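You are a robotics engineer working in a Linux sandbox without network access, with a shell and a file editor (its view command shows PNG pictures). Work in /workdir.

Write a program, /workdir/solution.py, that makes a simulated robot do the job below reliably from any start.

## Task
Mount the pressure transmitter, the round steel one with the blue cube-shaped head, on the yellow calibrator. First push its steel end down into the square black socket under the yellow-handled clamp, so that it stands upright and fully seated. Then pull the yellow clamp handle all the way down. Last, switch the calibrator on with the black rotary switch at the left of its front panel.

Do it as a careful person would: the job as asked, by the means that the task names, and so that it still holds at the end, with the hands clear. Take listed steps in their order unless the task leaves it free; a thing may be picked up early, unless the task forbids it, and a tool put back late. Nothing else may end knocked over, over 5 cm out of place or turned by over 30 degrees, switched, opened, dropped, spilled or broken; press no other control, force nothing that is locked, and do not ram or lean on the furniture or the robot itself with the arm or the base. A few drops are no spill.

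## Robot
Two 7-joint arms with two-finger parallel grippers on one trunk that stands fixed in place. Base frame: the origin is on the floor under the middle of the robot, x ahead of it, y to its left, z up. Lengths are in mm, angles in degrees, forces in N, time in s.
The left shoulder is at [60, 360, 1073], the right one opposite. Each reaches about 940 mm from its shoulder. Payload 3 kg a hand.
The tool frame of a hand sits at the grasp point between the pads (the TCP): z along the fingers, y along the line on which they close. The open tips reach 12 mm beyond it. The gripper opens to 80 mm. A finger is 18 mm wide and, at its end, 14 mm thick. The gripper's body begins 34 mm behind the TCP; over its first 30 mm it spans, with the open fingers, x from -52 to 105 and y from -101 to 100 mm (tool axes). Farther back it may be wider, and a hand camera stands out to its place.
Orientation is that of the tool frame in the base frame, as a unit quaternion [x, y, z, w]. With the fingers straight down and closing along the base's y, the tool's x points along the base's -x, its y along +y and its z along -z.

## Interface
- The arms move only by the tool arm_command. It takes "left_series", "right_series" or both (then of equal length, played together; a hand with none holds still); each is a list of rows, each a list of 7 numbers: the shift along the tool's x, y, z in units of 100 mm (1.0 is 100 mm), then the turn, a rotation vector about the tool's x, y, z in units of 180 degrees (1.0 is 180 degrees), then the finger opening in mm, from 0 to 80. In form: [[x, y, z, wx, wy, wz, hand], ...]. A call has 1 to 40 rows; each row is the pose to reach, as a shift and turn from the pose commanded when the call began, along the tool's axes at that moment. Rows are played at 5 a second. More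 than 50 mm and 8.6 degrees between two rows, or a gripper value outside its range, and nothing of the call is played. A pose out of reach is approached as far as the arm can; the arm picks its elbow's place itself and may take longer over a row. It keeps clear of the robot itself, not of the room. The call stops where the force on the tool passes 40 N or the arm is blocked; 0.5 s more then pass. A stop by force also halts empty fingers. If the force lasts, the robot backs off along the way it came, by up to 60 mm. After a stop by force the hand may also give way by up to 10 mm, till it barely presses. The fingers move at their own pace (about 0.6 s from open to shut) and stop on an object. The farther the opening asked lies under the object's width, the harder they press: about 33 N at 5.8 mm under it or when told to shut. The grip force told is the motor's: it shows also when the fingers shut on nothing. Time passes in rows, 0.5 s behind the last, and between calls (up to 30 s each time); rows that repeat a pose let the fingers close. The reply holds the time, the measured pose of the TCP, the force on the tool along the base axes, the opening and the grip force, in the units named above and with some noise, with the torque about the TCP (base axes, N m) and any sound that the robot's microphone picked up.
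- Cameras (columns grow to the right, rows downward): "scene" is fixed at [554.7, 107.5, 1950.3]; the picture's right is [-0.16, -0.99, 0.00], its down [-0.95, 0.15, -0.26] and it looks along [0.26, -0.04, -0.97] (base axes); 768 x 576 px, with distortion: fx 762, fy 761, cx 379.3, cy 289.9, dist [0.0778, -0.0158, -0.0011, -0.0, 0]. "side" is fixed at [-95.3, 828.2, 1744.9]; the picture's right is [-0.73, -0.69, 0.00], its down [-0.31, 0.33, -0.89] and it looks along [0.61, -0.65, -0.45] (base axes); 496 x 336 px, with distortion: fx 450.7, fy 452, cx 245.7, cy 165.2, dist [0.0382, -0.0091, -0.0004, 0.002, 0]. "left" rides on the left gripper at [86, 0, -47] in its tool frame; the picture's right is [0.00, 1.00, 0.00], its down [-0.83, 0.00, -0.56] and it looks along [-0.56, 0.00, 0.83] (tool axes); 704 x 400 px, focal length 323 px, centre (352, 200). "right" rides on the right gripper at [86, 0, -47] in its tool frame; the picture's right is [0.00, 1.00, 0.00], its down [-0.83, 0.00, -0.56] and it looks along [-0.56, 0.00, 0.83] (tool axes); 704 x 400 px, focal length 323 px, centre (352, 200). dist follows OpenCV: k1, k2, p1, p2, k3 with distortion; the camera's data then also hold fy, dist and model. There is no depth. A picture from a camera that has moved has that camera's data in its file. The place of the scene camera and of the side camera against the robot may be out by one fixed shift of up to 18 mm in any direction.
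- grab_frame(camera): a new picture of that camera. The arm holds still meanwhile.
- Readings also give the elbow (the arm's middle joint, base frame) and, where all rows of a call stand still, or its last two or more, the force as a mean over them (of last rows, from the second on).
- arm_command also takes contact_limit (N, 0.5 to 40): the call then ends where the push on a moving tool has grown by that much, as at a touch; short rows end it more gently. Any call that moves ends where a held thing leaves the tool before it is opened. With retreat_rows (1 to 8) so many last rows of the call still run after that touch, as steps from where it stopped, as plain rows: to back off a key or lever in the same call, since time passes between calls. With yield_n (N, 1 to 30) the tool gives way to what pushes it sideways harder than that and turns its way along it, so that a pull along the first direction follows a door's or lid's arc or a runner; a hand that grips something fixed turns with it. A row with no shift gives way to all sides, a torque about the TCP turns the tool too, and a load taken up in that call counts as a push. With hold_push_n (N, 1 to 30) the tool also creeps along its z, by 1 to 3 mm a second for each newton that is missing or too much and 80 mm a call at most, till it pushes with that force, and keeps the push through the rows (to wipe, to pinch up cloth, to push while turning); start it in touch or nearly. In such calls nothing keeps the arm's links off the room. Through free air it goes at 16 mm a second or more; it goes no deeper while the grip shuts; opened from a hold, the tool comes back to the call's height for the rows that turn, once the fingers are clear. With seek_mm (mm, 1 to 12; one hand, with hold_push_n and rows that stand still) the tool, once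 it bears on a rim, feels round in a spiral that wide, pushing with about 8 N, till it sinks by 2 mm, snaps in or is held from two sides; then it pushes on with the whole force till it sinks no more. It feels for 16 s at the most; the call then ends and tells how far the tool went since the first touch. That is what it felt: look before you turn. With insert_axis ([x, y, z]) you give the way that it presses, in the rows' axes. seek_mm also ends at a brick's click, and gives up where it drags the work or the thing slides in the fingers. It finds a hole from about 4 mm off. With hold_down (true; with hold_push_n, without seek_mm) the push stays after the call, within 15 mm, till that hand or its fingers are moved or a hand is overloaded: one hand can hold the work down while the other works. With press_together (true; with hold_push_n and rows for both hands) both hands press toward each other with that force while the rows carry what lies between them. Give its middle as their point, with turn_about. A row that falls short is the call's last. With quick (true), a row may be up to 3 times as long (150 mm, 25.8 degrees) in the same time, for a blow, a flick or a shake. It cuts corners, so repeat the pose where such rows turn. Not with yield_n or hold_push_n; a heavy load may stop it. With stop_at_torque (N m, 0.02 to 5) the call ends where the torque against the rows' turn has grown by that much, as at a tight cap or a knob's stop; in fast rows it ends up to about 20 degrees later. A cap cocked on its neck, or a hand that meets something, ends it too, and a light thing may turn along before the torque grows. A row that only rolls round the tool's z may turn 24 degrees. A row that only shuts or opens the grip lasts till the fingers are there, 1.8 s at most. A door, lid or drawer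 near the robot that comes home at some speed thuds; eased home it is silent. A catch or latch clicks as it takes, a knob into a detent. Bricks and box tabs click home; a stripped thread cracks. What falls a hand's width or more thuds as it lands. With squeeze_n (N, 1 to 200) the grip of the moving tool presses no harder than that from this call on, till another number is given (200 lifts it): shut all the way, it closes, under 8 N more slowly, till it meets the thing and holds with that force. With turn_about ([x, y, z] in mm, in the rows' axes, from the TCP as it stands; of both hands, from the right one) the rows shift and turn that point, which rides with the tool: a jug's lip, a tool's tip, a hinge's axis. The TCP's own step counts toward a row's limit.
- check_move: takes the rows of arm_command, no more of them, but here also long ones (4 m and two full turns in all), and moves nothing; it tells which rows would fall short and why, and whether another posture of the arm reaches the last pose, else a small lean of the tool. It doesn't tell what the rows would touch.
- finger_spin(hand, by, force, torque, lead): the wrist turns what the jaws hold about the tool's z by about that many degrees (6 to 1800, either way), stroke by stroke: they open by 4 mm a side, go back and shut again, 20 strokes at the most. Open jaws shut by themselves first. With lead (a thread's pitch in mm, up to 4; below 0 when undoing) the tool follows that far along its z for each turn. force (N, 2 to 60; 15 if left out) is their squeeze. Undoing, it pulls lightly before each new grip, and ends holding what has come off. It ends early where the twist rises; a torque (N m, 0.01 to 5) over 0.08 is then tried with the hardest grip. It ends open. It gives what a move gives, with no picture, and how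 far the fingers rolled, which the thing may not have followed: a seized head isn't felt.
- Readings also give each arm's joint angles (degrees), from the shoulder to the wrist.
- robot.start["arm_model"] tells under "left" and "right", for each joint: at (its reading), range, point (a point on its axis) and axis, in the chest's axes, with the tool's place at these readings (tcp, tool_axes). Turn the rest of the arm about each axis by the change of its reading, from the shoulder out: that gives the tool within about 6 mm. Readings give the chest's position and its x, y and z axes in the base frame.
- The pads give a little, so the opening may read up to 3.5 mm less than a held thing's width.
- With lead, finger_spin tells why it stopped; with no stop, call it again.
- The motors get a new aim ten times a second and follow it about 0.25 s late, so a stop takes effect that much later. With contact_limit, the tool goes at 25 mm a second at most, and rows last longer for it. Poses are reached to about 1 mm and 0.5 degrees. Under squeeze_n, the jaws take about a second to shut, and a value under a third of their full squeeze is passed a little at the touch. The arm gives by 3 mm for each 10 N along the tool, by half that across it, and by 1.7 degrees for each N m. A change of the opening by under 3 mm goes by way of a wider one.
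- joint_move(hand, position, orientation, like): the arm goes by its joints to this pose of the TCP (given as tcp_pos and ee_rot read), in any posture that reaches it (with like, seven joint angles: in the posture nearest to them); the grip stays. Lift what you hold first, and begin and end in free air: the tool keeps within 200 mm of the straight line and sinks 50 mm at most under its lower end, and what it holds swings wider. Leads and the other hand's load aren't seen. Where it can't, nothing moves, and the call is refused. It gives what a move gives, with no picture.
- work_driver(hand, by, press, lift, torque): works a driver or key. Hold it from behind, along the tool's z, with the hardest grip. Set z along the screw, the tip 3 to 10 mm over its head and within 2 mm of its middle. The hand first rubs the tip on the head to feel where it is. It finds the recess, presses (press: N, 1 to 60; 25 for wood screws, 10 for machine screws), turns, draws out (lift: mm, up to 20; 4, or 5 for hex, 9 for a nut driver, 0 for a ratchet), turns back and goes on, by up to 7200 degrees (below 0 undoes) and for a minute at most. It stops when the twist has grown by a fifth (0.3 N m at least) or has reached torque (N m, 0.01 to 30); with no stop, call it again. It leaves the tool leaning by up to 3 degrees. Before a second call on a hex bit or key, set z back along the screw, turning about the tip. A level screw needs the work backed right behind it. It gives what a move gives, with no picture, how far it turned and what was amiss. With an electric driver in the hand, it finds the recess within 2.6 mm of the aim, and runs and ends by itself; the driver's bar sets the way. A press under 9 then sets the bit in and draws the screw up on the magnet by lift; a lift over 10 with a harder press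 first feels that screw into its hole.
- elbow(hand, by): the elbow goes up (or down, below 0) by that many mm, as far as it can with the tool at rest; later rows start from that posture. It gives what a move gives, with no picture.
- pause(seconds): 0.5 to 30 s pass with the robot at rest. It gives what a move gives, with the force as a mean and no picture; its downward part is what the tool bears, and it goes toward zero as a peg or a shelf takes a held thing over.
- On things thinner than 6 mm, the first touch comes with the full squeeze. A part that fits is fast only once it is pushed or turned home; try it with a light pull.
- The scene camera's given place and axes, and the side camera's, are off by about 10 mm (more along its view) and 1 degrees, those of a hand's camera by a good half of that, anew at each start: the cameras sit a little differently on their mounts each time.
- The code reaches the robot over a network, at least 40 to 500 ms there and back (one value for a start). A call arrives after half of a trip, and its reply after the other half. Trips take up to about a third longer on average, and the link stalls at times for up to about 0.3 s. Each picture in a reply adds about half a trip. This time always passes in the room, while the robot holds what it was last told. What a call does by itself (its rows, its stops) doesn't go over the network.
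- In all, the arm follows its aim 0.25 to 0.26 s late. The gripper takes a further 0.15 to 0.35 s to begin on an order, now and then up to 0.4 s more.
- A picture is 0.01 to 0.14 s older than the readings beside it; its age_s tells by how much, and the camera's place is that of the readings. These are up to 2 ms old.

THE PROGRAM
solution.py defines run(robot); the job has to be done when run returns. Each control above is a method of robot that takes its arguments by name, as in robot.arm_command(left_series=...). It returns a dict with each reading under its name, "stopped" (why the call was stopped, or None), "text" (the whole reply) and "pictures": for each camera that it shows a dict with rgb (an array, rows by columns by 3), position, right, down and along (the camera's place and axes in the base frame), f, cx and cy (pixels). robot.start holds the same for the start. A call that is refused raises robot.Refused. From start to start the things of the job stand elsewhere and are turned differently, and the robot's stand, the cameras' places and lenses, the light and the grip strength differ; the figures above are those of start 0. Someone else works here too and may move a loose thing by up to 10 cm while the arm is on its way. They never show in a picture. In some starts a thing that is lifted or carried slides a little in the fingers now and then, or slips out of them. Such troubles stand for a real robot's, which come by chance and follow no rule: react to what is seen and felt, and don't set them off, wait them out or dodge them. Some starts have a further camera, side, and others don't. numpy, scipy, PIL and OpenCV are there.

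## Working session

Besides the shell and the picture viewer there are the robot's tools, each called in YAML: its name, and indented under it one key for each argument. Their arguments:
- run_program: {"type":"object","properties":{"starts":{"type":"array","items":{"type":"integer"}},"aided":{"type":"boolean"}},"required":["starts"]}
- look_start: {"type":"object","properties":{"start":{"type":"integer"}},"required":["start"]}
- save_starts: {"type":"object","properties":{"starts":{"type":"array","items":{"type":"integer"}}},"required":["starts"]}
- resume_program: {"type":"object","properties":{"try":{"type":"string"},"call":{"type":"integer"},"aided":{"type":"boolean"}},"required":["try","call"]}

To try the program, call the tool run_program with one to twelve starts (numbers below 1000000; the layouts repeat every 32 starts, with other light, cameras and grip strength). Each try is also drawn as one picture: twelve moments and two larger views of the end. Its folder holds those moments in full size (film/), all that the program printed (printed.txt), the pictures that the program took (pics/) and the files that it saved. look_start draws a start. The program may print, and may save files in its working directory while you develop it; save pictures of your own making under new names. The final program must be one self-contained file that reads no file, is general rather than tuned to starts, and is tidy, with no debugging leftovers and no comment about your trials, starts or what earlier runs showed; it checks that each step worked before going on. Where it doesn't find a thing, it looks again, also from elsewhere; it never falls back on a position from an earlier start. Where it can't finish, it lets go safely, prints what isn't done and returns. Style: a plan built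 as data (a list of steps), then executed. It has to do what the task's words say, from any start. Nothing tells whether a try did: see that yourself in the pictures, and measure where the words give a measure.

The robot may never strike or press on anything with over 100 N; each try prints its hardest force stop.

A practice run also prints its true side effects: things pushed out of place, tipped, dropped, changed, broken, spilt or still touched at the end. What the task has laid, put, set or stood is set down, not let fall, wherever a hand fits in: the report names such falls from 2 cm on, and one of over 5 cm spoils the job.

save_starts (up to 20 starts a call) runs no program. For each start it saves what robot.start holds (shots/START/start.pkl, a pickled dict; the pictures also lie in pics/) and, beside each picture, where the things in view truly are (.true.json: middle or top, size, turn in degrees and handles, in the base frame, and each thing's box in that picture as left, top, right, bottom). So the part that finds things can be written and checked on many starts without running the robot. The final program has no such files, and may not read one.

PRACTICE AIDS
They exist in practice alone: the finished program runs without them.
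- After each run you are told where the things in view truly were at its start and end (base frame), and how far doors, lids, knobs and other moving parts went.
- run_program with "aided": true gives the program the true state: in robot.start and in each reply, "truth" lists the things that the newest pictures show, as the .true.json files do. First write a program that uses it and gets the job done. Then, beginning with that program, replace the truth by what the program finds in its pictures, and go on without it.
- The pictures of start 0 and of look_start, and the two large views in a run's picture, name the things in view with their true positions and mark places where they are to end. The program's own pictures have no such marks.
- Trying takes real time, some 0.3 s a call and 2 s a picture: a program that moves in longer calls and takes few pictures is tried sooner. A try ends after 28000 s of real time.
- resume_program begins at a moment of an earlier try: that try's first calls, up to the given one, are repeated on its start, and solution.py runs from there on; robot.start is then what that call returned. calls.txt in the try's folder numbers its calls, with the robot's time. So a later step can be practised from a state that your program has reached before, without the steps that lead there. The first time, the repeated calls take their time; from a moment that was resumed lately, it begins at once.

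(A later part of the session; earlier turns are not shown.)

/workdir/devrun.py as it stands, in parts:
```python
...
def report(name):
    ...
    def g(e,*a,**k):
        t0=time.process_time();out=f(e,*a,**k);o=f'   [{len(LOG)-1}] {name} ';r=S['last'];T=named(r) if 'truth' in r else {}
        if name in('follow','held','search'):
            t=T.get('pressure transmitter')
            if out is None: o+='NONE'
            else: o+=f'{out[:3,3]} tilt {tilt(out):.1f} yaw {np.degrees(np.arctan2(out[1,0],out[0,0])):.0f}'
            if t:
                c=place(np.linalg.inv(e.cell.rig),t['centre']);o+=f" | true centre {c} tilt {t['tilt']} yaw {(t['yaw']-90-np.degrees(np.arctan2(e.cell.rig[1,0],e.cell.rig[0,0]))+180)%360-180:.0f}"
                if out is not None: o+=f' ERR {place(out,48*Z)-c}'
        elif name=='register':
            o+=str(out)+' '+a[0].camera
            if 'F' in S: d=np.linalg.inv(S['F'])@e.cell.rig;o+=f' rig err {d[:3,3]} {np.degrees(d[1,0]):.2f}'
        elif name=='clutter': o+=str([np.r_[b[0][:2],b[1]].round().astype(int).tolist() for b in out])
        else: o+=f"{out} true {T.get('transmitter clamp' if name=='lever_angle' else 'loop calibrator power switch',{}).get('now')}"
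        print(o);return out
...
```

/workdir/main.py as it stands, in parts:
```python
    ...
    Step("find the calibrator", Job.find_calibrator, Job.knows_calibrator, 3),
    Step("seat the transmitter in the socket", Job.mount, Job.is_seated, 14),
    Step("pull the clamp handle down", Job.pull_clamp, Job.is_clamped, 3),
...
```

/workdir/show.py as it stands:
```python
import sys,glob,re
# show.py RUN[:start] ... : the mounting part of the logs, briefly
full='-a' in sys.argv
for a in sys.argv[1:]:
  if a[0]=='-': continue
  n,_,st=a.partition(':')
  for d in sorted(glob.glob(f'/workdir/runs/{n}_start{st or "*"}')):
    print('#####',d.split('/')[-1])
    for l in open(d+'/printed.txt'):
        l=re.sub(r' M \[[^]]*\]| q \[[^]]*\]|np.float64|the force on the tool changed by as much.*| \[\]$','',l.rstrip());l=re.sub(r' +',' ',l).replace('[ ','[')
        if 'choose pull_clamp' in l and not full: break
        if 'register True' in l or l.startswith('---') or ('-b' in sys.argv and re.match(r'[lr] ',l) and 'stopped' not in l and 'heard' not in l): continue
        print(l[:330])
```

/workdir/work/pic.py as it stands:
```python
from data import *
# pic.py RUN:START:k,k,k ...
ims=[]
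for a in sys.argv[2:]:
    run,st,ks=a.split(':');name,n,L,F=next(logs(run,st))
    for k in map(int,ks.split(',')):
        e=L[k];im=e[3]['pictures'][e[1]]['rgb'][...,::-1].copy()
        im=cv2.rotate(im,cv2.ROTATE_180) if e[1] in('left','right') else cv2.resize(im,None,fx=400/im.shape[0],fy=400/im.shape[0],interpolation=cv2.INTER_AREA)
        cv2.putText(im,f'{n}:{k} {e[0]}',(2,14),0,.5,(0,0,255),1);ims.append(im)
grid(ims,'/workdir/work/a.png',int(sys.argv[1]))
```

run_program:
  starts: [104,113,116,118,121,122]
  aided: true

```text
start 104: the program ran to its end; ended at 232 s after 106 calls; force stops 0; side effects: none; picture: runs/018_start104/film.png
truly, at the start (base frame, mm): pressure transmitter middle [652.0, -84.0, 898.0], turned -93.0 degrees; transmitter port top [700.0, -170.0, 862.0], turned -90.0 degrees; transmitter clamp middle [770.0, -170.0, 1100.0], turned to 85.0 degrees (shut 0.0, open 85.0); loop calibrator power switch middle [829.0, -95.0, 895.0], turned to -0.0 degrees (shut 0.0, open 70.0); register clamp head middle [743.0, 170.0, 1020.0], slid to -0.0 (shut 0.0, open 9.0); register clamp middle [780.0, 170.0, 1050.0], turned to 85.0 degrees (shut 0.0, open 85.0)
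truly, at the end (base frame, mm): pressure transmitter middle [699.0, -171.0, 910.0], turned -179.0 degrees; transmitter port top [700.0, -170.0, 862.0], turned -90.0 degrees; transmitter clamp middle [770.0, -170.0, 1100.0], turned to 85.0 degrees (shut 0.0, open 85.0); loop calibrator power switch middle [829.0, -95.0, 895.0], turned to -0.0 degrees (shut 0.0, open 70.0); transmitter clamp head middle [736.0, -170.0, 1070.0], slid to -0.0 (shut 0.0, open 9.0); data logger middle [560.0, -238.0, 890.0], turned -95.0 degrees; loop pressure dial middle [827.0, -238.0, 900.0], turned to -0.0 degrees (shut 0.0, open 180.0); data logger middle [580.0, -378.0, 890.0], turned -75.0 degrees; meter register middle [557.0, 70.0, 873.0], turned -98.0 degrees; register run button middle [834.0, 65.0, 900.0], slid to -0.0 (shut 0.0, open 4.0); register drive spindle middle [742.0, 140.0, 884.0], slid to 0.0 (shut -1.0, open 17.0); gas card drawer middle [715.0, -350.0, 708.0], slid to 0.0 (shut 0.0, open 420.0); register clamp head middle [743.0, 170.0, 1020.0], slid to -0.0 (shut 0.0, open 9.0); register clamp middle [780.0, 170.0, 1050.0], turned to 85.0 degrees (shut 0.0, open 85.0); logger read button middle [774.0, -530.0, 890.0], slid to -0.0 (shut 0.0, open 4.0); meter register middle [562.0, 220.0, 873.0], turned -84.0 degrees
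truly, parts that move: transmitter clamp turns from 0 (shut) to 85 (open) degrees: 85 at the start, 85 to 85 on the way, 85 at the end; loop calibrator power switch turns from 0 (shut) to 70 (open) degrees: -0 at the start, -0 to -0 on the way, -0 at the end; register clamp head slides from 0 (shut) to 9 (open) mm: -0 at the start, -0 to -0 on the way, -0 at the end; register clamp turns from 0 (shut) to 85 (open) degrees: 85 at the start, 85 to 85 on the way, 85 at the end; transmitter clamp head slides from 0 (shut) to 9 (open) mm: -0 at the start, -0 to -0 on the way, -0 at the end; loop pressure dial turns from 0 (shut) to 180 (open) degrees: -0 at the start, -0 to -0 on the way, -0 at the end; logger read button slides from 0 (shut) to 4 (open) mm: -0 at the start, -0 to -0 on the way, -0 at the end; register run button slides from 0 (shut) to 4 (open) mm: -0 at the start, -0 to -0 on the way, -0 at the end
is seated and clamped, and the calibrator is on.
--------------------------------------------------------------------------------------------------------------------------------------------------------------------------------------------------------------------------------------------------------------------------------------------------------------------------------------------------------------------------------------------------------------------------------------------------------------------------------------------------------------------------------------------------------------------------------------------------------------------------------------------------------------------------------------------------------------------------------------------------------------------------------------------------------------------------------------------------------------------------------------------------------------------------------------------------------------------------------------------------------------------------------------------------------------------------------------------------------------------------------------------------------------------------------------------------------------------------------------------------------------------------------------------------------------------------------------------------------------------------------------------------------------------------------------------------------------------------------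------------------------------------------------------------------------------------------------------------------------------------------------------------------------------------------------------------------------------------------------------------------------------------------------------------------------------------------------------------------------------------------------------------------------------------------------------------------------------------------------------------------------------------------------------------------------------------------------------------------------------------------------------------------------------------------------------------------------------------------------------------------------------------------------------------------------------------------------------------------------------------------------------------------------------------------------------------------------------------------------------------------------------------------------------------------

start 113: the program ran to its end; ended at 95 s after 58 calls; force stops 0; side effects: none; picture: runs/018_start113/film.png
truly, at the start (base frame, mm): pressure transmitter middle [840.0, 49.0, 898.0], turned -127.0 degrees; transmitter port top [898.0, 92.0, 862.0], turned -45.0 degrees; transmitter clamp middle [948.0, 141.0, 1100.0], turned to 85.0 degrees (shut 0.0, open 85.0); loop calibrator power switch middle [936.0, 236.0, 895.0], turned to -0.0 degrees (shut 0.0, open 70.0); coil test contact head middle [548.0, 562.0, 1062.0], slid to -0.0 (shut 0.0, open 9.0); coil test contact middle [572.0, 586.0, 1082.0], turned to 85.0 degrees (shut 0.0, open 85.0); register clamp middle [714.0, 389.0, 1050.0], turned to 85.0 degrees (shut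 0.0, open 85.0); register clamp head middle [688.0, 363.0, 1020.0], slid to -0.0 (shut 0.0, open 9.0)
truly, at the end (base frame, mm): pressure transmitter middle [901.0, 93.0, 910.0], turned -150.0 degrees; transmitter port top [898.0, 92.0, 862.0], turned -45.0 degrees; transmitter clamp middle [948.0, 141.0, 1100.0], turned to 85.0 degrees (shut 0.0, open 85.0); loop calibrator power switch middle [936.0, 236.0, 895.0], turned to -0.0 degrees (shut 0.0, open 70.0); transmitter clamp head middle [924.0, 117.0, 1070.0], slid to -0.0 (shut 0.0, open 9.0); meter register middle [627.0, 160.0, 873.0], turned -53.0 degrees; register clamp head middle [688.0, 363.0, 1020.0], slid to -0.0 (shut 0.0, open 9.0); register clamp middle [714.0, 389.0, 1050.0], turned to 85.0 degrees (shut 0.0, open 85.0); loop pressure dial middle [1036.0, 133.0, 900.0], turned to -0.0 degrees (shut 0.0, open 180.0); register run button middle [826.0, 352.0, 900.0], slid to -0.0 (shut 0.0, open 4.0); register drive spindle middle [708.0, 340.0, 884.0], slid to 0.0 (shut -1.0, open 17.0); meter register middle [524.0, 270.0, 873.0], turned -39.0 degrees; data logger middle [921.0, -224.0, 890.0], turned -50.0 degrees; register test rig power switch middle [703.0, 469.0, 895.0], turned to -0.0 degrees (shut 0.0, open 70.0)
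truly, parts that move: transmitter clamp turns from 0 (shut) to 85 (open) degrees: 85 at the start, 85 to 85 on the way, 85 at the end; loop calibrator power switch turns from 0 (shut) to 70 (open) degrees: -0 at the start, -0 to -0 on the way, -0 at the end; coil test contact head slides from 0 (shut) to 9 (open) mm: -0 at the start, -0 to -0 on the way, -0 at the end; coil test contact turns from 0 (shut) to 85 (open) degrees: 85 at the start, 85 to 85 on the way, 85 at the end; register clamp turns from 0 (shut) to 85 (open) degrees: 85 at the start, 85 to 85 on the way, 85 at the end; register clamp head slides from 0 (shut) to 9 (open) mm: -0 at the start, -0 to -0 on the way, -0 at the end; transmitter clamp head slides from 0 (shut) to 9 (open) mm: -0 at the start, -0 to -0 on the way, -0 at the end; register drive spindle slides from -1 (shut) to 17 (open) mm: 0 at the start, 0 to 0 on the way, 0 at the end
is seated and clamped, and the calibrator is on.
-----------------------------------------------------------------------------------------------------------------------------------------------------------------------------------------------------------------------------------------------------------------------------------------------------------------------------------------------------------------------------------------------------------------------------------------------------------------------------------------------------------------------------------------------------------------------------------------------------------------------------------------------------------------------------------------------------------------------------------------------------------------------------------------------------------------------------------------------------------------------------------------------------------------------------------------------------------------------------------------------------------------------------------------------------------------------------------------------------------------------------------------------------------------------------------------------------------------------------------------------------------------------------------------------------------------------------------------------------------------------------------------------------------------------------------------------------------------------------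---------------------------------------------------------------------------------------------------------------------------------------------------------------------------------------------------------------------------------------------------------------------------------------------------------------------------------------------------------------------------------------------------------------------------------------------------------------------------------------------------------------------------------------------------------------------------------------------------------------------------------------------------------------------------------------------------------------------------------------------------------------------------------------------------------------------------------------------------------------------------------------------------------------------------------------------------------------------------------------------------------------------------------------------------------------------

start 116: the program ran to its end; ended at 478 s after 236 calls; force stops 0; side effects: none; picture: runs/018_start116/film.png
truly, at the start (base frame, mm): pressure transmitter middle [711.0, -268.0, 898.0], turned -34.0 degrees; transmitter port top [700.0, -420.0, 862.0], turned -90.0 degrees; transmitter clamp middle [770.0, -420.0, 1100.0], turned to 85.0 degrees (shut 0.0, open 85.0); loop calibrator power switch middle [829.0, -345.0, 895.0], turned to -0.0 degrees (shut 0.0, open 70.0)
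truly, at the end (base frame, mm): pressure transmitter middle [700.0, -421.0, 910.0], turned 110.0 degrees; transmitter port top [700.0, -420.0, 862.0], turned -90.0 degrees; transmitter clamp middle [770.0, -420.0, 1100.0], turned to 85.0 degrees (shut 0.0, open 85.0); loop calibrator power switch middle [829.0, -345.0, 895.0], turned to -0.0 degrees (shut 0.0, open 70.0); transmitter clamp head middle [736.0, -420.0, 1070.0], slid to -0.0 (shut 0.0, open 9.0); data logger middle [560.0, -599.0, 890.0], turned -95.0 degrees; loop pressure dial middle [827.0, -488.0, 900.0], turned to -0.0 degrees (shut 0.0, open 180.0); meter register middle [557.0, -180.0, 873.0], turned -98.0 degrees; data logger middle [580.0, -739.0, 890.0], turned -75.0 degrees; gas card drawer middle [715.0, -600.0, 708.0], slid to 0.0 (shut 0.0, open 420.0); register run button middle [834.0, -185.0, 900.0], slid to -0.0 (shut 0.0, open 4.0); register drive spindle middle [742.0, -110.0, 884.0], slid to 0.0 (shut -1.0, open 17.0); register clamp head middle [743.0, -80.0, 1020.0], slid to -0.0 (shut 0.0, open 9.0); logger read button middle [774.0, -780.0, 890.0], slid to -0.0 (shut 0.0, open 4.0); register clamp middle [780.0, -80.0, 1050.0], turned to 85.0 degrees (shut 0.0, open 85.0); meter register middle [562.0, -30.0, 873.0], turned -84.0 degrees
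truly, parts that move: transmitter clamp turns from 0 (shut) to 85 (open) degrees: 85 at the start, 85 to 85 on the way, 85 at the end; loop calibrator power switch turns from 0 (shut) to 70 (open) degrees: -0 at the start, -0 to -0 on the way, -0 at the end; transmitter clamp head slides from 0 (shut) to 9 (open) mm: -0 at the start, -0 to -0 on the way, -0 at the end; loop pressure dial turns from 0 (shut) to 180 (open) degrees: -0 at the start, -0 to -0 on the way, -0 at the end; register clamp head slides from 0 (shut) to 9 (open) mm: -0 at the start, -0 to -0 on the way, -0 at the end; register clamp turns from 0 (shut) to 85 (open) degrees: 85 at the start, 85 to 85 on the way, 85 at the end; register drive spindle slides from -1 (shut) to 17 (open) mm: 0 at the start, 0 to 0 on the way, 0 at the end; register run button slides from 0 (shut) to 4 (open) mm: -0 at the start, -0 to -0 on the way, -0 at the end
is seated and clamped, and the calibrator is on.
------------------------------------------------------------------------------------------------------------------------------------------------------------------------------------------------------------------------------------------------------------------------------------------------------------------------------------------------------------------------------------------------------------------------------------------------------------------------------------------------------------------------------------------------------------------------------------------------------------------------------------------------------------------------------------------------------------------------------------------------------------------------------------------------------------------------------------------------------------------------------------------------------------------------------------------------------------------------------------------------------------------------------------------------------------------------------------------------------------------------------------------------------------------------------------------------------------------------------------------------------------------------------------------------------------------------------------------------------------------------------------------------------------------------------------------------------------------------------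--------------------------------------------------------------------------------------------------------------------------------------------------------------------------------------------------------------------------------------------------------------------------------------------------------------------------------------------------------------------------------------------------------------------------------------------------------------------------------------------------------------------------------------------------------------------------------------------------------------------------------------------------------------------------------------------------------------------------------------------------------------------------------------------------------------------------------------------------------------------------------------------------------------------------------------------------------------------------------------------------------------------------------------------------------------------

start 118: the program ran to its end; ended at 282 s after 119 calls; force stops 0; side effects: none; picture: runs/018_start118/film.png
truly, at the start (base frame, mm): pressure transmitter middle [438.0, 455.0, 898.0], turned 21.0 degrees; transmitter port top [721.0, 269.0, 862.0], turned -45.0 degrees; transmitter clamp middle [771.0, 318.0, 1100.0], turned to 85.0 degrees (shut 0.0, open 85.0); loop calibrator power switch middle [759.0, 413.0, 895.0], turned to -0.0 degrees (shut 0.0, open 70.0); register clamp middle [537.0, 566.0, 1050.0], turned to 85.0 degrees (shut 0.0, open 85.0); register clamp head middle [511.0, 539.0, 1020.0], slid to -0.0 (shut 0.0, open 9.0)
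truly, at the end (base frame, mm): pressure transmitter middle [721.0, 269.0, 910.0], turned 135.0 degrees; transmitter port top [721.0, 269.0, 862.0], turned -45.0 degrees; transmitter clamp middle [771.0, 318.0, 1100.0], turned to 85.0 degrees (shut 0.0, open 85.0); loop calibrator power switch middle [759.0, 413.0, 895.0], turned to -0.0 degrees (shut 0.0, open 70.0); data logger middle [668.0, 124.0, 890.0], turned -50.0 degrees; transmitter clamp head middle [747.0, 294.0, 1070.0], slid to -0.0 (shut 0.0, open 9.0); data logger middle [781.0, 40.0, 890.0], turned -30.0 degrees; loop pressure dial middle [859.0, 310.0, 900.0], turned to -0.0 degrees (shut 0.0, open 180.0); meter register middle [450.0, 337.0, 873.0], turned -53.0 degrees; register run button middle [649.0, 529.0, 900.0], slid to -0.0 (shut 0.0, open 4.0); gas card drawer middle [859.0, 152.0, 708.0], slid to 0.0 (shut 0.0, open 420.0); register drive spindle middle [531.0, 517.0, 884.0], slid to 0.0 (shut -1.0, open 17.0); register clamp head middle [511.0, 539.0, 1020.0], slid to -0.0 (shut 0.0, open 9.0); register clamp middle [537.0, 566.0, 1050.0], turned to 85.0 degrees (shut 0.0, open 85.0); logger read button middle [1028.0, 66.0, 890.0], slid to -0.0 (shut 0.0, open 4.0); meter register middle [348.0, 447.0, 873.0], turned -39.0 degrees
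truly, parts that move: transmitter clamp turns from 0 (shut) to 85 (open) degrees: 85 at the start, 85 to 85 on the way, 85 at the end; loop calibrator power switch turns from 0 (shut) to 70 (open) degrees: -0 at the start, -0 to -0 on the way, -0 at the end; register clamp turns from 0 (shut) to 85 (open) degrees: 85 at the start, 85 to 85 on the way, 85 at the end; register clamp head slides from 0 (shut) to 9 (open) mm: -0 at the start, -0 to -0 on the way, -0 at the end; transmitter clamp head slides from 0 (shut) to 9 (open) mm: -0 at the start, -0 to -0 on the way, -0 at the end; loop pressure dial turns from 0 (shut) to 180 (open) degrees: -0 at the start, -0 to -0 on the way, -0 at the end; register drive spindle slides from -1 (shut) to 17 (open) mm: 0 at the start, 0 to 0 on the way, 0 at the end; register run button slides from 0 (shut) to 4 (open) mm: -0 at the start, -0 to -0 on the way, -0 at the end
is seated and clamped, and the calibrator is on.
------------------------------------------------------------------------------------------------------------------------------------------------------------------------------------------------------------------------------------------------------------------------------------------------------------------------------------------------------------------------------------------------------------------------------------------------------------------------------------------------------------------------------------------------------------------------------------------------------------------------------------------------------------------------------------------------------------------------------------------------------------------------------------------------------------------------------------------------------------------------------------------------------------------------------------------------------------------------------------------------------------------------------------------------------------------------------------------------------------------------------------------------------------------------------------------------------------------------------------------------------------------------------------------------------------------------------------------------------------------------------------------------------------------------------------------------------------------------------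--------------------------------------------------------------------------------------------------------------------------------------------------------------------------------------------------------------------------------------------------------------------------------------------------------------------------------------------------------------------------------------------------------------------------------------------------------------------------------------------------------------------------------------------------------------------------------------------------------------------------------------------------------------------------------------------------------------------------------------------------------------------------------------------------------------------------------------------------------------------------------------------------------------------------------------------------------------------------------------------------------------------------------------------------------------------

start 121: the program ran to its end; ended at 158 s after 86 calls; force stops 0; side effects: none; picture: runs/018_start121/film.png
truly, at the start (base frame, mm): pressure transmitter middle [719.0, 25.0, 898.0], turned -23.0 degrees; transmitter port top [800.0, -70.0, 862.0], turned -90.0 degrees; transmitter clamp middle [870.0, -70.0, 1100.0], turned to 85.0 degrees (shut 0.0, open 85.0); loop calibrator power switch middle [929.0, 5.0, 895.0], turned to -0.0 degrees (shut 0.0, open 70.0)
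truly, at the end (base frame, mm): pressure transmitter middle [796.0, -71.0, 910.0], turned -89.0 degrees; transmitter port top [800.0, -70.0, 862.0], turned -90.0 degrees; transmitter clamp middle [870.0, -70.0, 1100.0], turned to 85.0 degrees (shut 0.0, open 85.0); loop calibrator power switch middle [929.0, 5.0, 895.0], turned to -0.0 degrees (shut 0.0, open 70.0); transmitter clamp head middle [836.0, -70.0, 1070.0], slid to -0.0 (shut 0.0, open 9.0); data logger middle [660.0, -229.0, 890.0], turned -95.0 degrees; loop pressure dial middle [927.0, -138.0, 900.0], turned to -0.0 degrees (shut 0.0, open 180.0); meter register middle [657.0, 170.0, 873.0], turned -98.0 degrees; register run button middle [934.0, 165.0, 900.0], slid to -0.0 (shut 0.0, open 4.0); data logger middle [680.0, -369.0, 890.0], turned -75.0 degrees; register drive spindle middle [842.0, 240.0, 884.0], slid to 0.0 (shut -1.0, open 17.0); register clamp head middle [843.0, 270.0, 1020.0], slid to -0.0 (shut 0.0, open 9.0); gas card drawer middle [815.0, -250.0, 708.0], slid to 0.0 (shut 0.0, open 420.0); register clamp middle [880.0, 270.0, 1050.0], turned to 85.0 degrees (shut 0.0, open 85.0); logger read button middle [874.0, -430.0, 890.0], slid to -0.0 (shut 0.0, open 4.0); meter register middle [662.0, 320.0, 873.0], turned -84.0 degrees
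truly, parts that move: transmitter clamp turns from 0 (shut) to 85 (open) degrees: 85 at the start, 85 to 85 on the way, 85 at the end; loop calibrator power switch turns from 0 (shut) to 70 (open) degrees: -0 at the start, -0 to -0 on the way, -0 at the end; transmitter clamp head slides from 0 (shut) to 9 (open) mm: -0 at the start, -0 to -0 on the way, -0 at the end; loop pressure dial turns from 0 (shut) to 180 (open) degrees: -0 at the start, -0 to -0 on the way, -0 at the end; logger read button slides from 0 (shut) to 4 (open) mm: -0 at the start, -0 to -0 on the way, -0 at the end; register clamp head slides from 0 (shut) to 9 (open) mm: -0 at the start, -0 to -0 on the way, -0 at the end; register clamp turns from 0 (shut) to 85 (open) degrees: 85 at the start, 85 to 85 on the way, 85 at the end; register run button slides from 0 (shut) to 4 (open) mm: -0 at the start, -0 to -0 on the way, -0 at the end
is seated and clamped, and the calibrator is on.
--------------------------------------------------------------------------------------------------------------------------------------------------------------------------------------------------------------------------------------------------------------------------------------------------------------------------------------------------------------------------------------------------------------------------------------------------------------------------------------------------------------------------------------------------------------------------------------------------------------------------------------------------------------------------------------------------------------------------------------------------------------------------------------------------------------------------------------------------------------------------------------------------------------------------------------------------------------------------------------------------------------------------------------------------------------------------------------------------------------------------------------------------------------------------------------------------------------------------------------------------------------------------------------------------------------------------------------------------------------------------------------------------------------------------------------------------------------------------------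------------------------------------------------------------------------------------------------------------------------------------------------------------------------------------------------------------------------------------------------------------------------------------------------------------------------------------------------------------------------------------------------------------------------------------------------------------------------------------------------------------------------------------------------------------------------------------------------------------------------------------------------------------------------------------------------------------------------------------------------------------------------------------------------------------------------------------------------------------------------------------------------------------------------------------------------------------------------------------------------------------------------------------------------------------------

start 122: the program ran to its end; ended at 391 s after 209 calls; force stops 0; side effects: none; picture: runs/018_start122/film.png
truly, at the start (base frame, mm): pressure transmitter middle [596.0, 333.0, 898.0], turned -34.0 degrees; transmitter port top [757.0, 233.0, 862.0], turned -45.0 degrees; transmitter clamp middle [806.0, 283.0, 1100.0], turned to 85.0 degrees (shut 0.0, open 85.0); loop calibrator power switch middle [795.0, 377.0, 895.0], turned to -0.0 degrees (shut 0.0, open 70.0); register clamp middle [573.0, 530.0, 1050.0], turned to 85.0 degrees (shut 0.0, open 85.0); register clamp head middle [547.0, 504.0, 1020.0], slid to -0.0 (shut 0.0, open 9.0); transmitter clamp head middle [782.0, 259.0, 1070.0], slid to -0.0 (shut 0.0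, open 9.0)
truly, at the end (base frame, mm): pressure transmitter middle [756.0, 233.0, 910.0], turned 59.0 degrees; transmitter port top [757.0, 233.0, 862.0], turned -45.0 degrees; transmitter clamp middle [806.0, 283.0, 1100.0], turned to 85.0 degrees (shut 0.0, open 85.0); loop calibrator power switch middle [795.0, 377.0, 895.0], turned to -0.0 degrees (shut 0.0, open 70.0); data logger middle [730.0, 61.0, 890.0], turned -50.0 degrees; transmitter clamp head middle [782.0, 259.0, 1070.0], slid to -0.0 (shut 0.0, open 9.0); loop pressure dial middle [895.0, 275.0, 900.0], turned to -0.0 degrees (shut 0.0, open 180.0); data logger middle [844.0, -24.0, 890.0], turned -30.0 degrees; meter register middle [486.0, 301.0, 873.0], turned -53.0 degrees; gas card drawer middle [895.0, 117.0, 708.0], slid to 0.0 (shut 0.0, open 420.0); register run button middle [685.0, 494.0, 900.0], slid to -0.0 (shut 0.0, open 4.0); register drive spindle middle [567.0, 482.0, 884.0], slid to 0.0 (shut -1.0, open 17.0); logger read button middle [1063.0, 31.0, 890.0], slid to -0.0 (shut 0.0, open 4.0); register clamp head middle [547.0, 504.0, 1020.0], slid to -0.0 (shut 0.0, open 9.0); register clamp middle [573.0, 530.0, 1050.0], turned to 85.0 degrees (shut 0.0, open 85.0); coil test contact head middle [406.0, 703.0, 1062.0], slid to -0.0 (shut 0.0, open 9.0)
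truly, parts that move: transmitter clamp turns from 0 (shut) to 85 (open) degrees: 85 at the start, 85 to 85 on the way, 85 at the end; loop calibrator power switch turns from 0 (shut) to 70 (open) degrees: -0 at the start, -0 to -0 on the way, -0 at the end; register clamp turns from 0 (shut) to 85 (open) degrees: 85 at the start, 85 to 85 on the way, 85 at the end; register clamp head slides from 0 (shut) to 9 (open) mm: -0 at the start, -0 to -0 on the way, -0 at the end; transmitter clamp head slides from 0 (shut) to 9 (open) mm: -0 at the start, -0 to -0 on the way, -0 at the end; loop pressure dial turns from 0 (shut) to 180 (open) degrees: -0 at the start, -0 to -0 on the way, -0 at the end; register run button slides from 0 (shut) to 4 (open) mm: -0 at the start, -0 to -0 on the way, -0 at the end; register drive spindle slides from -1 (shut) to 17 (open) mm: 0 at the start, 0 to 0 on the way, 0 at the end
is seated and clamped, and the calibrator is on.
------------------------------------------------------------------------------------------------------------------------------------------------------------------------------------------------------------------------------------------------------------------------------------------------------------------------------------------------------------------------------------------------------------------------------------------------------------------------------------------------------------------------------------------------------------------------------------------------------------------------------------------------------------------------------------------------------------------------------------------------------------------------------------------------------------------------------------------------------------------------------------------------------------------------------------------------------------------------------------------------------------------------------------------------------------------------------------------------------------------------------------------------------------------------------------------------------------------------------------------------------------------------------------------------------------------------------------------------------------------------------------------------------------------------------------------------------------------------------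--------------------------------------------------------------------------------------------------------------------------------------------------------------------------------------------------------------------------------------------------------------------------------------------------------------------------------------------------------------------------------------------------------------------------------------------------------------------------------------------------------------------------------------------------------------------------------------------------------------------------------------------------------------------------------------------------------------------------------------------------------------------------------------------------------------------------------------------------------------------------------------------------------------------------------------------------------------------------------------------------------------------------------------------------------------------
```

```bash
cd /workdir && for s in 116 122; do python show.py 018:$s -b | grep -v clutter | cut -c1-170 | sed 's/seat the transmitter in the socket/!!/; s/true centre/T/; s/choose plan_transfer/ch/' | tail -n +8; done
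```

```text
 [11] held [-75. 150.6 48.4] tilt 0.3 yaw -140 | T [-74.8 151.6 96.7] tilt 0 yaw -139 ERR [-0.1 -0.7 -0.3]
 [12] held [-75.4 -0.8 45.6] tilt 0.9 yaw -165 | T [-75.3 0.1 93.7] tilt 0 yaw -165 ERR [0.6 -0.6 -0.1]
 [13] held [-75.1 -0.7 46.2] tilt 1.0 yaw -165 | T [-74.3 -0. 94.8] tilt 0 yaw -165 ERR [0. -0.4 -0.6]
INJECTED DROP at [-26.2 0.5 47.5]
!!: the transmitter has slipped out of the fingers
 ch ('right', (37.6), 17.0, 3.0)
 [15] follow NONE | T [15.7 -0.3 60.7] tilt 47 yaw -154
!!: the transmitter is no longer as it was
 [18] search [-0.8 -6.8 12.9] tilt 30.8 yaw -138 | T [15.6 -0.3 60.9] tilt 47 yaw -154 ERR [7.9 -2.8 -6.8]
 [20] search [-18.2 -1.3 26.9] tilt 46.3 yaw -135 | T [15.9 -0.2 60.9] tilt 47 yaw -154 ERR [0.6 -0.9 -0.8]
 ch None
 ch ('right', (-6.7), 6.3, 34.9)
 [21] follow [-16.7 -0.3 27.3] tilt 46.8 yaw -132 | T [16. -0.3 60.7] tilt 47 yaw -154 ERR [2.3 0. -0.5]
 [22] follow [-17.5 -0.7 27.7] tilt 47.1 yaw -133 | T [16. -0.3 60.5] tilt 47 yaw -154 ERR [1.7 -0.3 -0.2]
 [23] held [-18.5 -0.4 61.6] tilt 49.2 yaw -132 | T [16.1 0.7 94.3] tilt 47 yaw -154 ERR [1.7 -0.2 -1.3]
r send2<deliver t 144.1 p [-77. 24.6 84.6] F [-0.8 -0.1 1. ] w 0.3 30.0 ['stopped in row 4 (right hand): the held thing left the tool; the commanded pose is now the measu
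!!: the transmitter has slipped out of the fingers
 [27] search [-138.6 41.7 18.4] tilt 88.6 yaw 128 | T [-102.2 71.7 20.4] tilt 90 yaw 38 ERR [1.4 -0.3 -0.8]
 [29] search [-139.5 42. 19.8] tilt 90.1 yaw 128 | T [-102.2 72. 20.2] tilt 90 yaw 38 ERR [0.8 -0.6 -0.4]
 ch ('right', (13.8), 12.1, 21.5)
 [30] follow [-140. 40.8 17.6] tilt 90.6 yaw 128 | T [-101.9 72.1 19.9] tilt 90 yaw 38 ERR [-0.2 -1.7 -2.7]
 [31] follow [-139.6 41.4 19.7] tilt 92.0 yaw 129 | T [-101.9 71.8 19.8] tilt 90 yaw 38 ERR [0.2 -0.9 -1.9]
r send2<deliver t 200.5 p [-72.1 95.5 69.8] F [-0.4 0.5 0.4] w 0.1 31.4 ['stopped in row 3 (right hand): the held thing left the tool; the commanded pose is now the measu
!!: the transmitter has slipped out of the fingers
 [35] search [-143.1 45.6 20.9] tilt 90.4 yaw 127 | T [-105.2 74.8 19.9] tilt 90 yaw 37 ERR [0.5 -0.5 0.6]
 [37] search [-143. 45.7 20.4] tilt 90.5 yaw 127 | T [-105.1 75.4 20.1] tilt 90 yaw 37 ERR [0.6 -1. -0.1]
 ch ('right', (5.6), 6.9, 23.9)
 ch ('right', (5.5), 6.9, 23.9)
 [38] follow [-143.5 44.8 17.5] tilt 90.7 yaw 127 | T [-105.3 75.2 19.8] tilt 90 yaw 37 ERR [0.1 -1.6 -2.9]
 [39] follow [-143. 45.4 19.3] tilt 91.3 yaw 127 | T [-105.1 74.9 20. ] tilt 90 yaw 37 ERR [0.5 -0.6 -1.7]
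r send2<deliver t 264.9 p [-72.4 98.5 135.6] F [-1.3 0.2 0.2] w 0.0 31.6 ['heard: thud', 'stopped in row 6 (right hand): the held thing left the tool; the commanded pose 
!!: the transmitter has slipped out of the fingers
 [43] search [-84.6 83.2 18.4] tilt 87.9 yaw -66 | T [-39.3 95.8 20.2] tilt 90 yaw 15 ERR [1. -0.1 -0. ]
 [45] search [-85.6 83.3 21.4] tilt 91.2 yaw 105 | T [-39. 96.2 20.2] tilt 90 yaw 15 ERR [-0.3 -0.6 0.2]
 ch ('right', (1.1), 9.1, 28.5)
 ch ('right', (0.6), 9.1, 28.5)
 [46] follow [-86.5 82.5 18.5] tilt 89.4 yaw 105 | T [-38.8 96.2 20.2] tilt 90 yaw 15 ERR [-1.4 -1.2 -1.2]
 [47] follow [-86.5 82.5 18.6] tilt 89.3 yaw 105 | T [-38.8 96.3 20.2] tilt 90 yaw 15 ERR [-1.3 -1.4 -1. ]
 [48] held [-88. 81.7 122.8] tilt 91.5 yaw 104 | T [-39.8 93.3 122.2] tilt 90 yaw 15 ERR [-1.6 -0.4 -0.6]
 [49] held [-156. 83.6 120.9] tilt 90.9 yaw 103 | T [-107.8 95.3 121.3] tilt 90 yaw 15 ERR [-1.5 -0.8 -1.2]
 [50] held NONE | T [-74.3 -1. 49.4] tilt 2 yaw 64
r send2<check_load t 344.8 p [-75. 3.5 129.4] F [0.9 -0.5 -0.4] w 0.0 32.2 ['stopped in row 1 (right hand): the held thing left the tool; the commanded pose is now the me
!!: the transmitter has slipped out of the fingers
 [54] search [-74.1 -0.5 0.3] tilt 0.0 yaw 64 | T [-75.1 -0.1 49.9] tilt 0 yaw 64 ERR [1. -0.4 -1.5]
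 [56] search [-74.5 -0.8 0.8] tilt 0.0 yaw 63 | T [-74.8 0.3 50.1] tilt 0 yaw 64 ERR [0.3 -1.1 -1.3]
 ch ('right', (31.6), 14.3, 5.4)
 [57] follow [-73.5 1.1 0.5] tilt 0.1 yaw 66 | T [-74.9 0.1 49.7] tilt 0 yaw 64 ERR [1.4 1.1 -1.3]
 [58] follow [-73.8 0.6 0.7] tilt 0.1 yaw 66 | T [-75. 0.1 49.5] tilt 0 yaw 64 ERR [1.1 0.5 -0.8]
 [59] held NONE | T [-83.9 -8.9 76.6] tilt 14 yaw 49
 [60] held NONE | T [-84.9 -8. 89.6] tilt 14 yaw 49
 [61] held NONE | T [-85.9 -6.9 102.5] tilt 14 yaw 49
!!: no picture shows how the transmitter sits in the hand
r send2<let_go t 411.7 p [-150.5 52.5 107.3] F [0.5 -0.2 -0.2] w 29.7 41.3 ["stopped in row 23 (right hand): 
 [64] search [-151.5 49.1 0.2] tilt 0.0 yaw 49 | T [-151.8 50.1 49.7] tilt 0 yaw 49 ERR [0.3 -1. -1.5]
 [66] search [-151.9 49.3 0.5] tilt 0.0 yaw 49 | T [-152.1 50.3 49.7] tilt 0 yaw 49 ERR [0.2 -1. -1.1]
 ch ('right', (36.0), 17.0, 3.5)
 [67] follow [-150.8 50.7 0.6] tilt 0.0 yaw 50 | T [-152. 50.2 49.4] tilt 0 yaw 49 ERR [1.2 0.6 -0.8]
 [68] follow [-151.3 50. 0.9] tilt 0.0 yaw 50 | T [-152.1 50. 49.2] tilt 0 yaw 49 ERR [0.8 0. -0.3]
 [69] held [-153.3 48.4 47. ] tilt 0.3 yaw 51 | T [-153.1 48.8 95.3] tilt 0 yaw 50 ERR [-0.4 -0.3 -0.2]
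 [70] held [-1.2 -1.5 48.3] tilt 0.1 yaw 11 | T [-1.1 -0.4 96.3] tilt 0 yaw 15 ERR [-0.2 -1.1 -0.1]
 [71] held [-0.6 0.1 46.3] tilt 0.6 yaw 20 | T [-0.1 0.8 94.4] tilt 0 yaw 20 ERR [-0.1 -0.3 -0.1]
r send2<lower t 473.7 p [0.9 -0.1 96.4] F [-0.4 0.1 -0.8] w 29.9 40.8 ["stopped in row 8 (right hand): 
 [72] held [0.2 -0.5 13.6] tilt 0.3 yaw 21 | T [-0. 0.6 61.3] tilt 0 yaw 20 ERR [-0. -1. 0.3]
 [73] follow [1.1 -0.2 12.6] tilt 0.0 yaw 20 | T [-0.1 -0.4 61.3] tilt 0 yaw 20 ERR [1.2 0.2 -0.7]
Done: the transmitter is seated and clamped, and the calibrator is on.
INJECTED DROP at [-1.7 0.1 46.2]
!!: the transmitter has slipped out of the fingers
 ch ('left', (34.2), 17.0, 6.3)
 [12] follow NONE | T [1.9 -79.3 31.8] tilt 113 yaw 3
!!: the transmitter is no longer as it was
 [15] search NONE | T [2. -79.4 32.3] tilt 113 yaw 3
 [18] search NONE | T [1.6 -79.5 32.5] tilt 113 yaw 3
 [21] search NONE | T [1.9 -79.4 32.9] tilt 113 yaw 3
 [24] search [-0.8 -35.9 52.5] tilt 113.4 yaw -179 | T [1.9 -79.8 32.7] tilt 113 yaw 3 ERR [0.1 -0.1 0.8]
 [26] search [0.7 -35.9 51.1] tilt 112.6 yaw -179 | T [1.5 -80. 33.2] tilt 113 yaw 3 ERR [1. -0.1 -0.5]
 ch None
 ch ('left', (-11.8), 9.7, 40.6)
 [27] follow [-0.4 -36.6 51.6] tilt 113.2 yaw -177 | T [1.6 -79.2 32.9] tilt 113 yaw 3 ERR [0.7 -1.4 -0.2]
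 [28] follow [1.8 -38.4 50. ] tilt 113.1 yaw -178 | T [1.9 -79.1 32.4] tilt 113 yaw 3 ERR [1.2 -3.4 -1.2]
l send2<deliver t 180.3 p [0.9 -77. 83.1] F [-0.5 -0.4 0.4] w 0.0 30.3 ['stopped in row 3 (left hand): the held thing left the tool; the commanded pose is now the measure
!!: the transmitter has slipped out of the fingers
 [32] search [39. -39.6 42.5] tilt 105.7 yaw 157 | T [29.5 -84.3 28.6] tilt 106 yaw -12 ERR [0.3 -0.6 0.9]
 [34] search [40.6 -40. 41.2] tilt 105.6 yaw 166 | T [29.1 -84.4 28.6] tilt 106 yaw -12 ERR [0.9 -0.6 -0.4]
 ch None
 ch None
 ch ('left', (-16.4), 8.1, 36.6)
 [35] follow [39.8 -39.7 41.8] tilt 106.7 yaw 168 | T [29.6 -84.5 28.3] tilt 106 yaw -12 ERR [0.6 -0.2 -0.3]
 [36] follow [39.8 -39.9 41.7] tilt 106.5 yaw 168 | T [29.8 -84.2 27.9] tilt 106 yaw -12 ERR [0.4 -0.7 0.1]
 [37] held [40.3 -39.4 91.8] tilt 106.2 yaw 167 | T [30.7 -83.7 78. ] tilt 106 yaw -12 ERR [-0.6 -0.7 0.4]
 [38] register False left rig err [-0.3 1. 0. ] -0.02
 [38] held [-102.6 50.5 71.2] tilt 91.7 yaw 91 | T [-149.6 49.9 70. ] tilt 91 yaw -1 ERR [-1. 0.3 -0.2]
l send2<lower t 263.2 p [-145.1 50.4 27.2] F [-0.1 0.6 -2.3] w 38.6 39.2 ["stopped in row 7 (left hand): 
 [39] register False left rig err [-0.3 1. 0. ] -0.02
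 [39] held [-104.8 50.9 21.2] tilt 90.3 yaw 91 | T [-149.6 49.8 21. ] tilt 89 yaw 1 ERR [-3.2 0.7 -0.1]
 [40] register False left rig err [-0.3 1. 0. ] -0.02
 [40] follow [-102.4 55. 19.1] tilt 90.0 yaw 90 | T [-148.9 54.8 19. ] tilt 90 yaw 0 ERR [-1.5 0.5 0.1]
 ch ('left', (11.8), 6.4, 17.3)
 [41] register False left rig err [-0.3 1. 0. ] -0.02
 [41] follow [-100.5 55.6 17.7] tilt 90.8 yaw 90 | T [-148.9 54.8 19. ] tilt 90 yaw 0 ERR [0.4 0.9 -2. ]
 [42] register False left rig err [-0.4 1. 0. ] -0.01
 [42] follow [-101.1 55.7 19. ] tilt 91.7 yaw 91 | T [-148.9 54.9 19. ] tilt 90 yaw 0 ERR [-0.2 0.9 -1.4]
 [43] held [-101.8 53.1 75.3] tilt 93.3 yaw 90 | T [-148.3 52.8 72.8] tilt 93 yaw -33 ERR [-1.4 0.3 -0.3]
l send2<deliver t 295.9 p [-105.1 32.2 98.1] F [0.1 0.8 -0.6] w 0.0 30.4 ['stopped in row 11 (left hand): the held thing left the tool; the commanded pose is now the meas
!!: the transmitter has slipped out of the fingers
 [47] search [-64. 75.7 21.5] tilt 90.4 yaw 147 | T [-90. 35.1 19.1] tilt 90 yaw -124 ERR [-0.3 0.4 2. ]
 [49] search [-64. 75.2 20. ] tilt 89.0 yaw 147 | T [-90.1 35. 19.2] tilt 90 yaw -124 ERR [-0.3 0.1 1.5]
 ch ('right', (7.7), 7.0, 22.1)
 ch ('right', (7.7), 7.0, 22.1)
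 [52] follow [-62.3 74.8 17.9] tilt 91.1 yaw 147 | T [-90.3 35.4 19.5] tilt 90 yaw -124 ERR [1.8 -0.8 -2.5]
 [53] follow [-63. 74.8 19.6] tilt 91.7 yaw 147 | T [-90.2 35.6 19.4] tilt 90 yaw -124 ERR [1.1 -1.1 -1.2]
r send2<pick_up t 366.7 p [-114.9 2.6 28.9] F [-0.6 0.8 0.6] w 59.8 0.1 ["stopped in row 8 (right hand): 
 [54] held [-63.5 76.6 124.8] tilt 90.6 yaw 148 | T [-88.7 37.1 125.5] tilt 90 yaw -123 ERR [-0.3 -1.1 -1.2]
 [55] held [-1.3 2.9 45.4] tilt 1.9 yaw -75 | T [-0.3 3.9 92.8] tilt 1 yaw -77 ERR [0.4 -0.2 0.6]
 [56] held [-1.7 1.9 45. ] tilt 2.0 yaw -75 | T [-1.2 3.3 92.8] tilt 1 yaw -77 ERR [1. -0.6 0.2]
 [57] held [-0.9 0.1 46.4] tilt 0.4 yaw -76 | T [-1.2 0.6 93.8] tilt 1 yaw -76 ERR [0.7 -0.6 0.6]
r send2<lower t 386.7 p [-12. -5.9 102.8] F [0.9 0.4 -0. ] w 34.8 39.0 ["stopped in row 8 (right hand): 
 [58] held [-0.7 0.2 13.4] tilt 0.3 yaw -75 | T [-1.3 0.5 61. ] tilt 0 yaw -76 ERR [0.9 -0.2 0.4]
 [59] follow [1.6 0.6 13. ] tilt 0.0 yaw -77 | T [-1.3 0.5 61. ] tilt 0 yaw -76 ERR [2.9 0.1 -0. ]
Done: the transmitter is seated and clamped, and the calibrator is on.
```

```bash
cd /workdir && python show.py 018:116 | grep -v clutter | awk '/\[31\] follow/,/\[35\]/' | cut -c1-200 | head -8; python show.py 018:116 | grep -v clutter | awk '/\[39\] follow/,/\[43\]/' | cut -c1-200 | head -6;  python show.py 018:116 | grep -v clutter | awk '/\[47\] follow/,/\[54\]/' | cut -c1-200 | head -12; python show.py 018:116 | grep -v clutter | awk '/\[58\] follow/,/\[64\]/' | cut -c1-200 | head -12; OMP_NUM_THREADS=1 python work/pic.py 3 018:116:31,39,48,49,50,59
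```

```text
 [31] follow [-139.6 41.4 19.7] tilt 92.0 yaw 129 | true centre [-101.9 71.8 19.8] tilt 90 yaw 38 ERR [0.2 -0.9 -1.9]
r send2<pick_up t 194.8 p [-70.9 93.1 23.4] F [-0.8 -0.7 -0.3] w 59.8 0.1
r send2<settle t 196.0 p [-72. 95.4 23.5] F [0.3 -0. 0.6] w 59.8 0.1
r send2<grip t 197.8 p [-71.7 95.5 24. ] F [-0.4 -0.2 2.4] w 35.0 40.8
r send2<deliver t 200.5 p [-72.1 95.5 69.8] F [-0.4 0.5 0.4] w 0.1 31.4 ['stopped in row 3 (right hand): the held thing left the tool; the commanded pose is now the measured one']
seat the transmitter in the socket: the transmitter has slipped out of the fingers
r send2<grip t 202.7 p [-72.1 94.9 69.1] F [0.1 0.1 0.4] w 64.0 0.0
r send2<retreat t 209.5 p [-107.5 116.2 190.2] F [-0.5 0.6 0.4] w 64.0 0.0
 [39] follow [-143. 45.4 19.3] tilt 91.3 yaw 127 | true centre [-105.1 74.9 20. ] tilt 90 yaw 37 ERR [0.5 -0.6 -1.7]
r send2<pick_up t 256.8 p [-71.4 99.3 27.9] F [0.2 -0.6 -0.4] w 59.8 0.0
r send2<grip t 258.8 p [-71.2 99.6 27.8] F [-0.5 -0.4 0.3] w 34.6 41.2
r send2<deliver t 264.9 p [-72.4 98.5 135.6] F [-1.3 0.2 0.2] w 0.0 31.6 ['heard: thud', 'stopped in row 6 (right hand): the held thing left the tool; the commanded pose is now the measured one']
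seat the transmitter in the socket: the transmitter has slipped out of the fingers
r send2<grip t 267.2 p [-72.3 98.1 135.5] F [0.1 -0.7 0.7] w 64.3 0.1
 [47] follow [-86.5 82.5 18.6] tilt 89.3 yaw 105 | true centre [-38.8 96.3 20.2] tilt 90 yaw 15 ERR [-1.3 -1.4 -1. ]
r send2<pick_up t 327.5 p [-6.9 105.5 27.7] F [0.5 0.7 0. ] w 59.9 0.1
r send2<grip t 329.5 p [-6.9 105.5 27.8] F [-0.7 0.2 -0.1] w 34.8 41.2
r send2<deliver t 334.3 p [-7.3 105.4 129.3] F [-0.1 0.9 -1.9] w 34.8 40.6
 [48] held [-88. 81.7 122.8] tilt 91.5 yaw 104 | true centre [-39.8 93.3 122.2] tilt 90 yaw 15 ERR [-1.6 -0.4 -0.6]
r send2<deliver t 338.2 p [-75.3 107.2 128.4] F [-0.2 0.3 -2.8] w 34.8 40.9
 [49] held [-156. 83.6 120.9] tilt 90.9 yaw 103 | true centre [-107.8 95.3 121.3] tilt 90 yaw 15 ERR [-1.5 -0.8 -1.2]
r send2<deliver t 343.6 p [-74.8 3.6 129.5] F [-0.2 0.9 0.7] w 24.7 0.0
 [50] held NONE | true centre [-74.3 -1. 49.4] tilt 2 yaw 64
r send2<check_load t 344.8 p [-75. 3.5 129.4] F [0.9 -0.5 -0.4] w 0.0 32.2 ['stopped in row 1 (right hand): the held thing left the tool; the commanded pose is now the measured one']
seat the transmitter in the socket: the transmitter has slipped out of the fingers
r send2<grip t 347.1 p [-75.2 3.6 129.3] F [0.7 0.5 -0.3] w 64.3 0.2
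 [58] follow [-73.8 0.6 0.7] tilt 0.1 yaw 66 | true centre [-75. 0.1 49.5] tilt 0 yaw 64 ERR [1.1 0.5 -0.8]
r send2<pick_up t 390.7 p [-73.1 -0.3 83.6] F [0.4 -0.6 -0.2] w 60.0 0.0
r send2<settle t 391.9 p [-74.2 1.7 85.5] F [0.2 -0.3 0.1] w 60.0 0.0
r send2<grip t 393.7 p [-74.3 1.8 85.6] F [-0.2 0.7 0.7] w 30.2 41.3
r send2<deliver t 396.3 p [-75.6 1.4 131.1] F [-0.2 0.1 -2.5] w 29.7 40.7
 [59] held NONE | true centre [-83.9 -8.9 76.6] tilt 14 yaw 49
r send2<check_load t 398.2 p [-76.4 2.9 144.4] F [0.1 0.7 -2.8] w 29.7 41.2
 [60] held NONE | true centre [-84.9 -8. 89.6] tilt 14 yaw 49
r send2<check_load t 400.1 p [-76.6 3.6 156.9] F [-0.2 -0.1 -1.2] w 29.7 40.8
 [61] held NONE | true centre [-85.9 -6.9 102.5] tilt 14 yaw 49
r send2<check_load t 402.0 p [-77.1 4.5 169.7] F [-0.3 -0.4 -1.6] w 29.7 41.0
seat the transmitter in the socket: no picture shows how the transmitter sits in the hand
```

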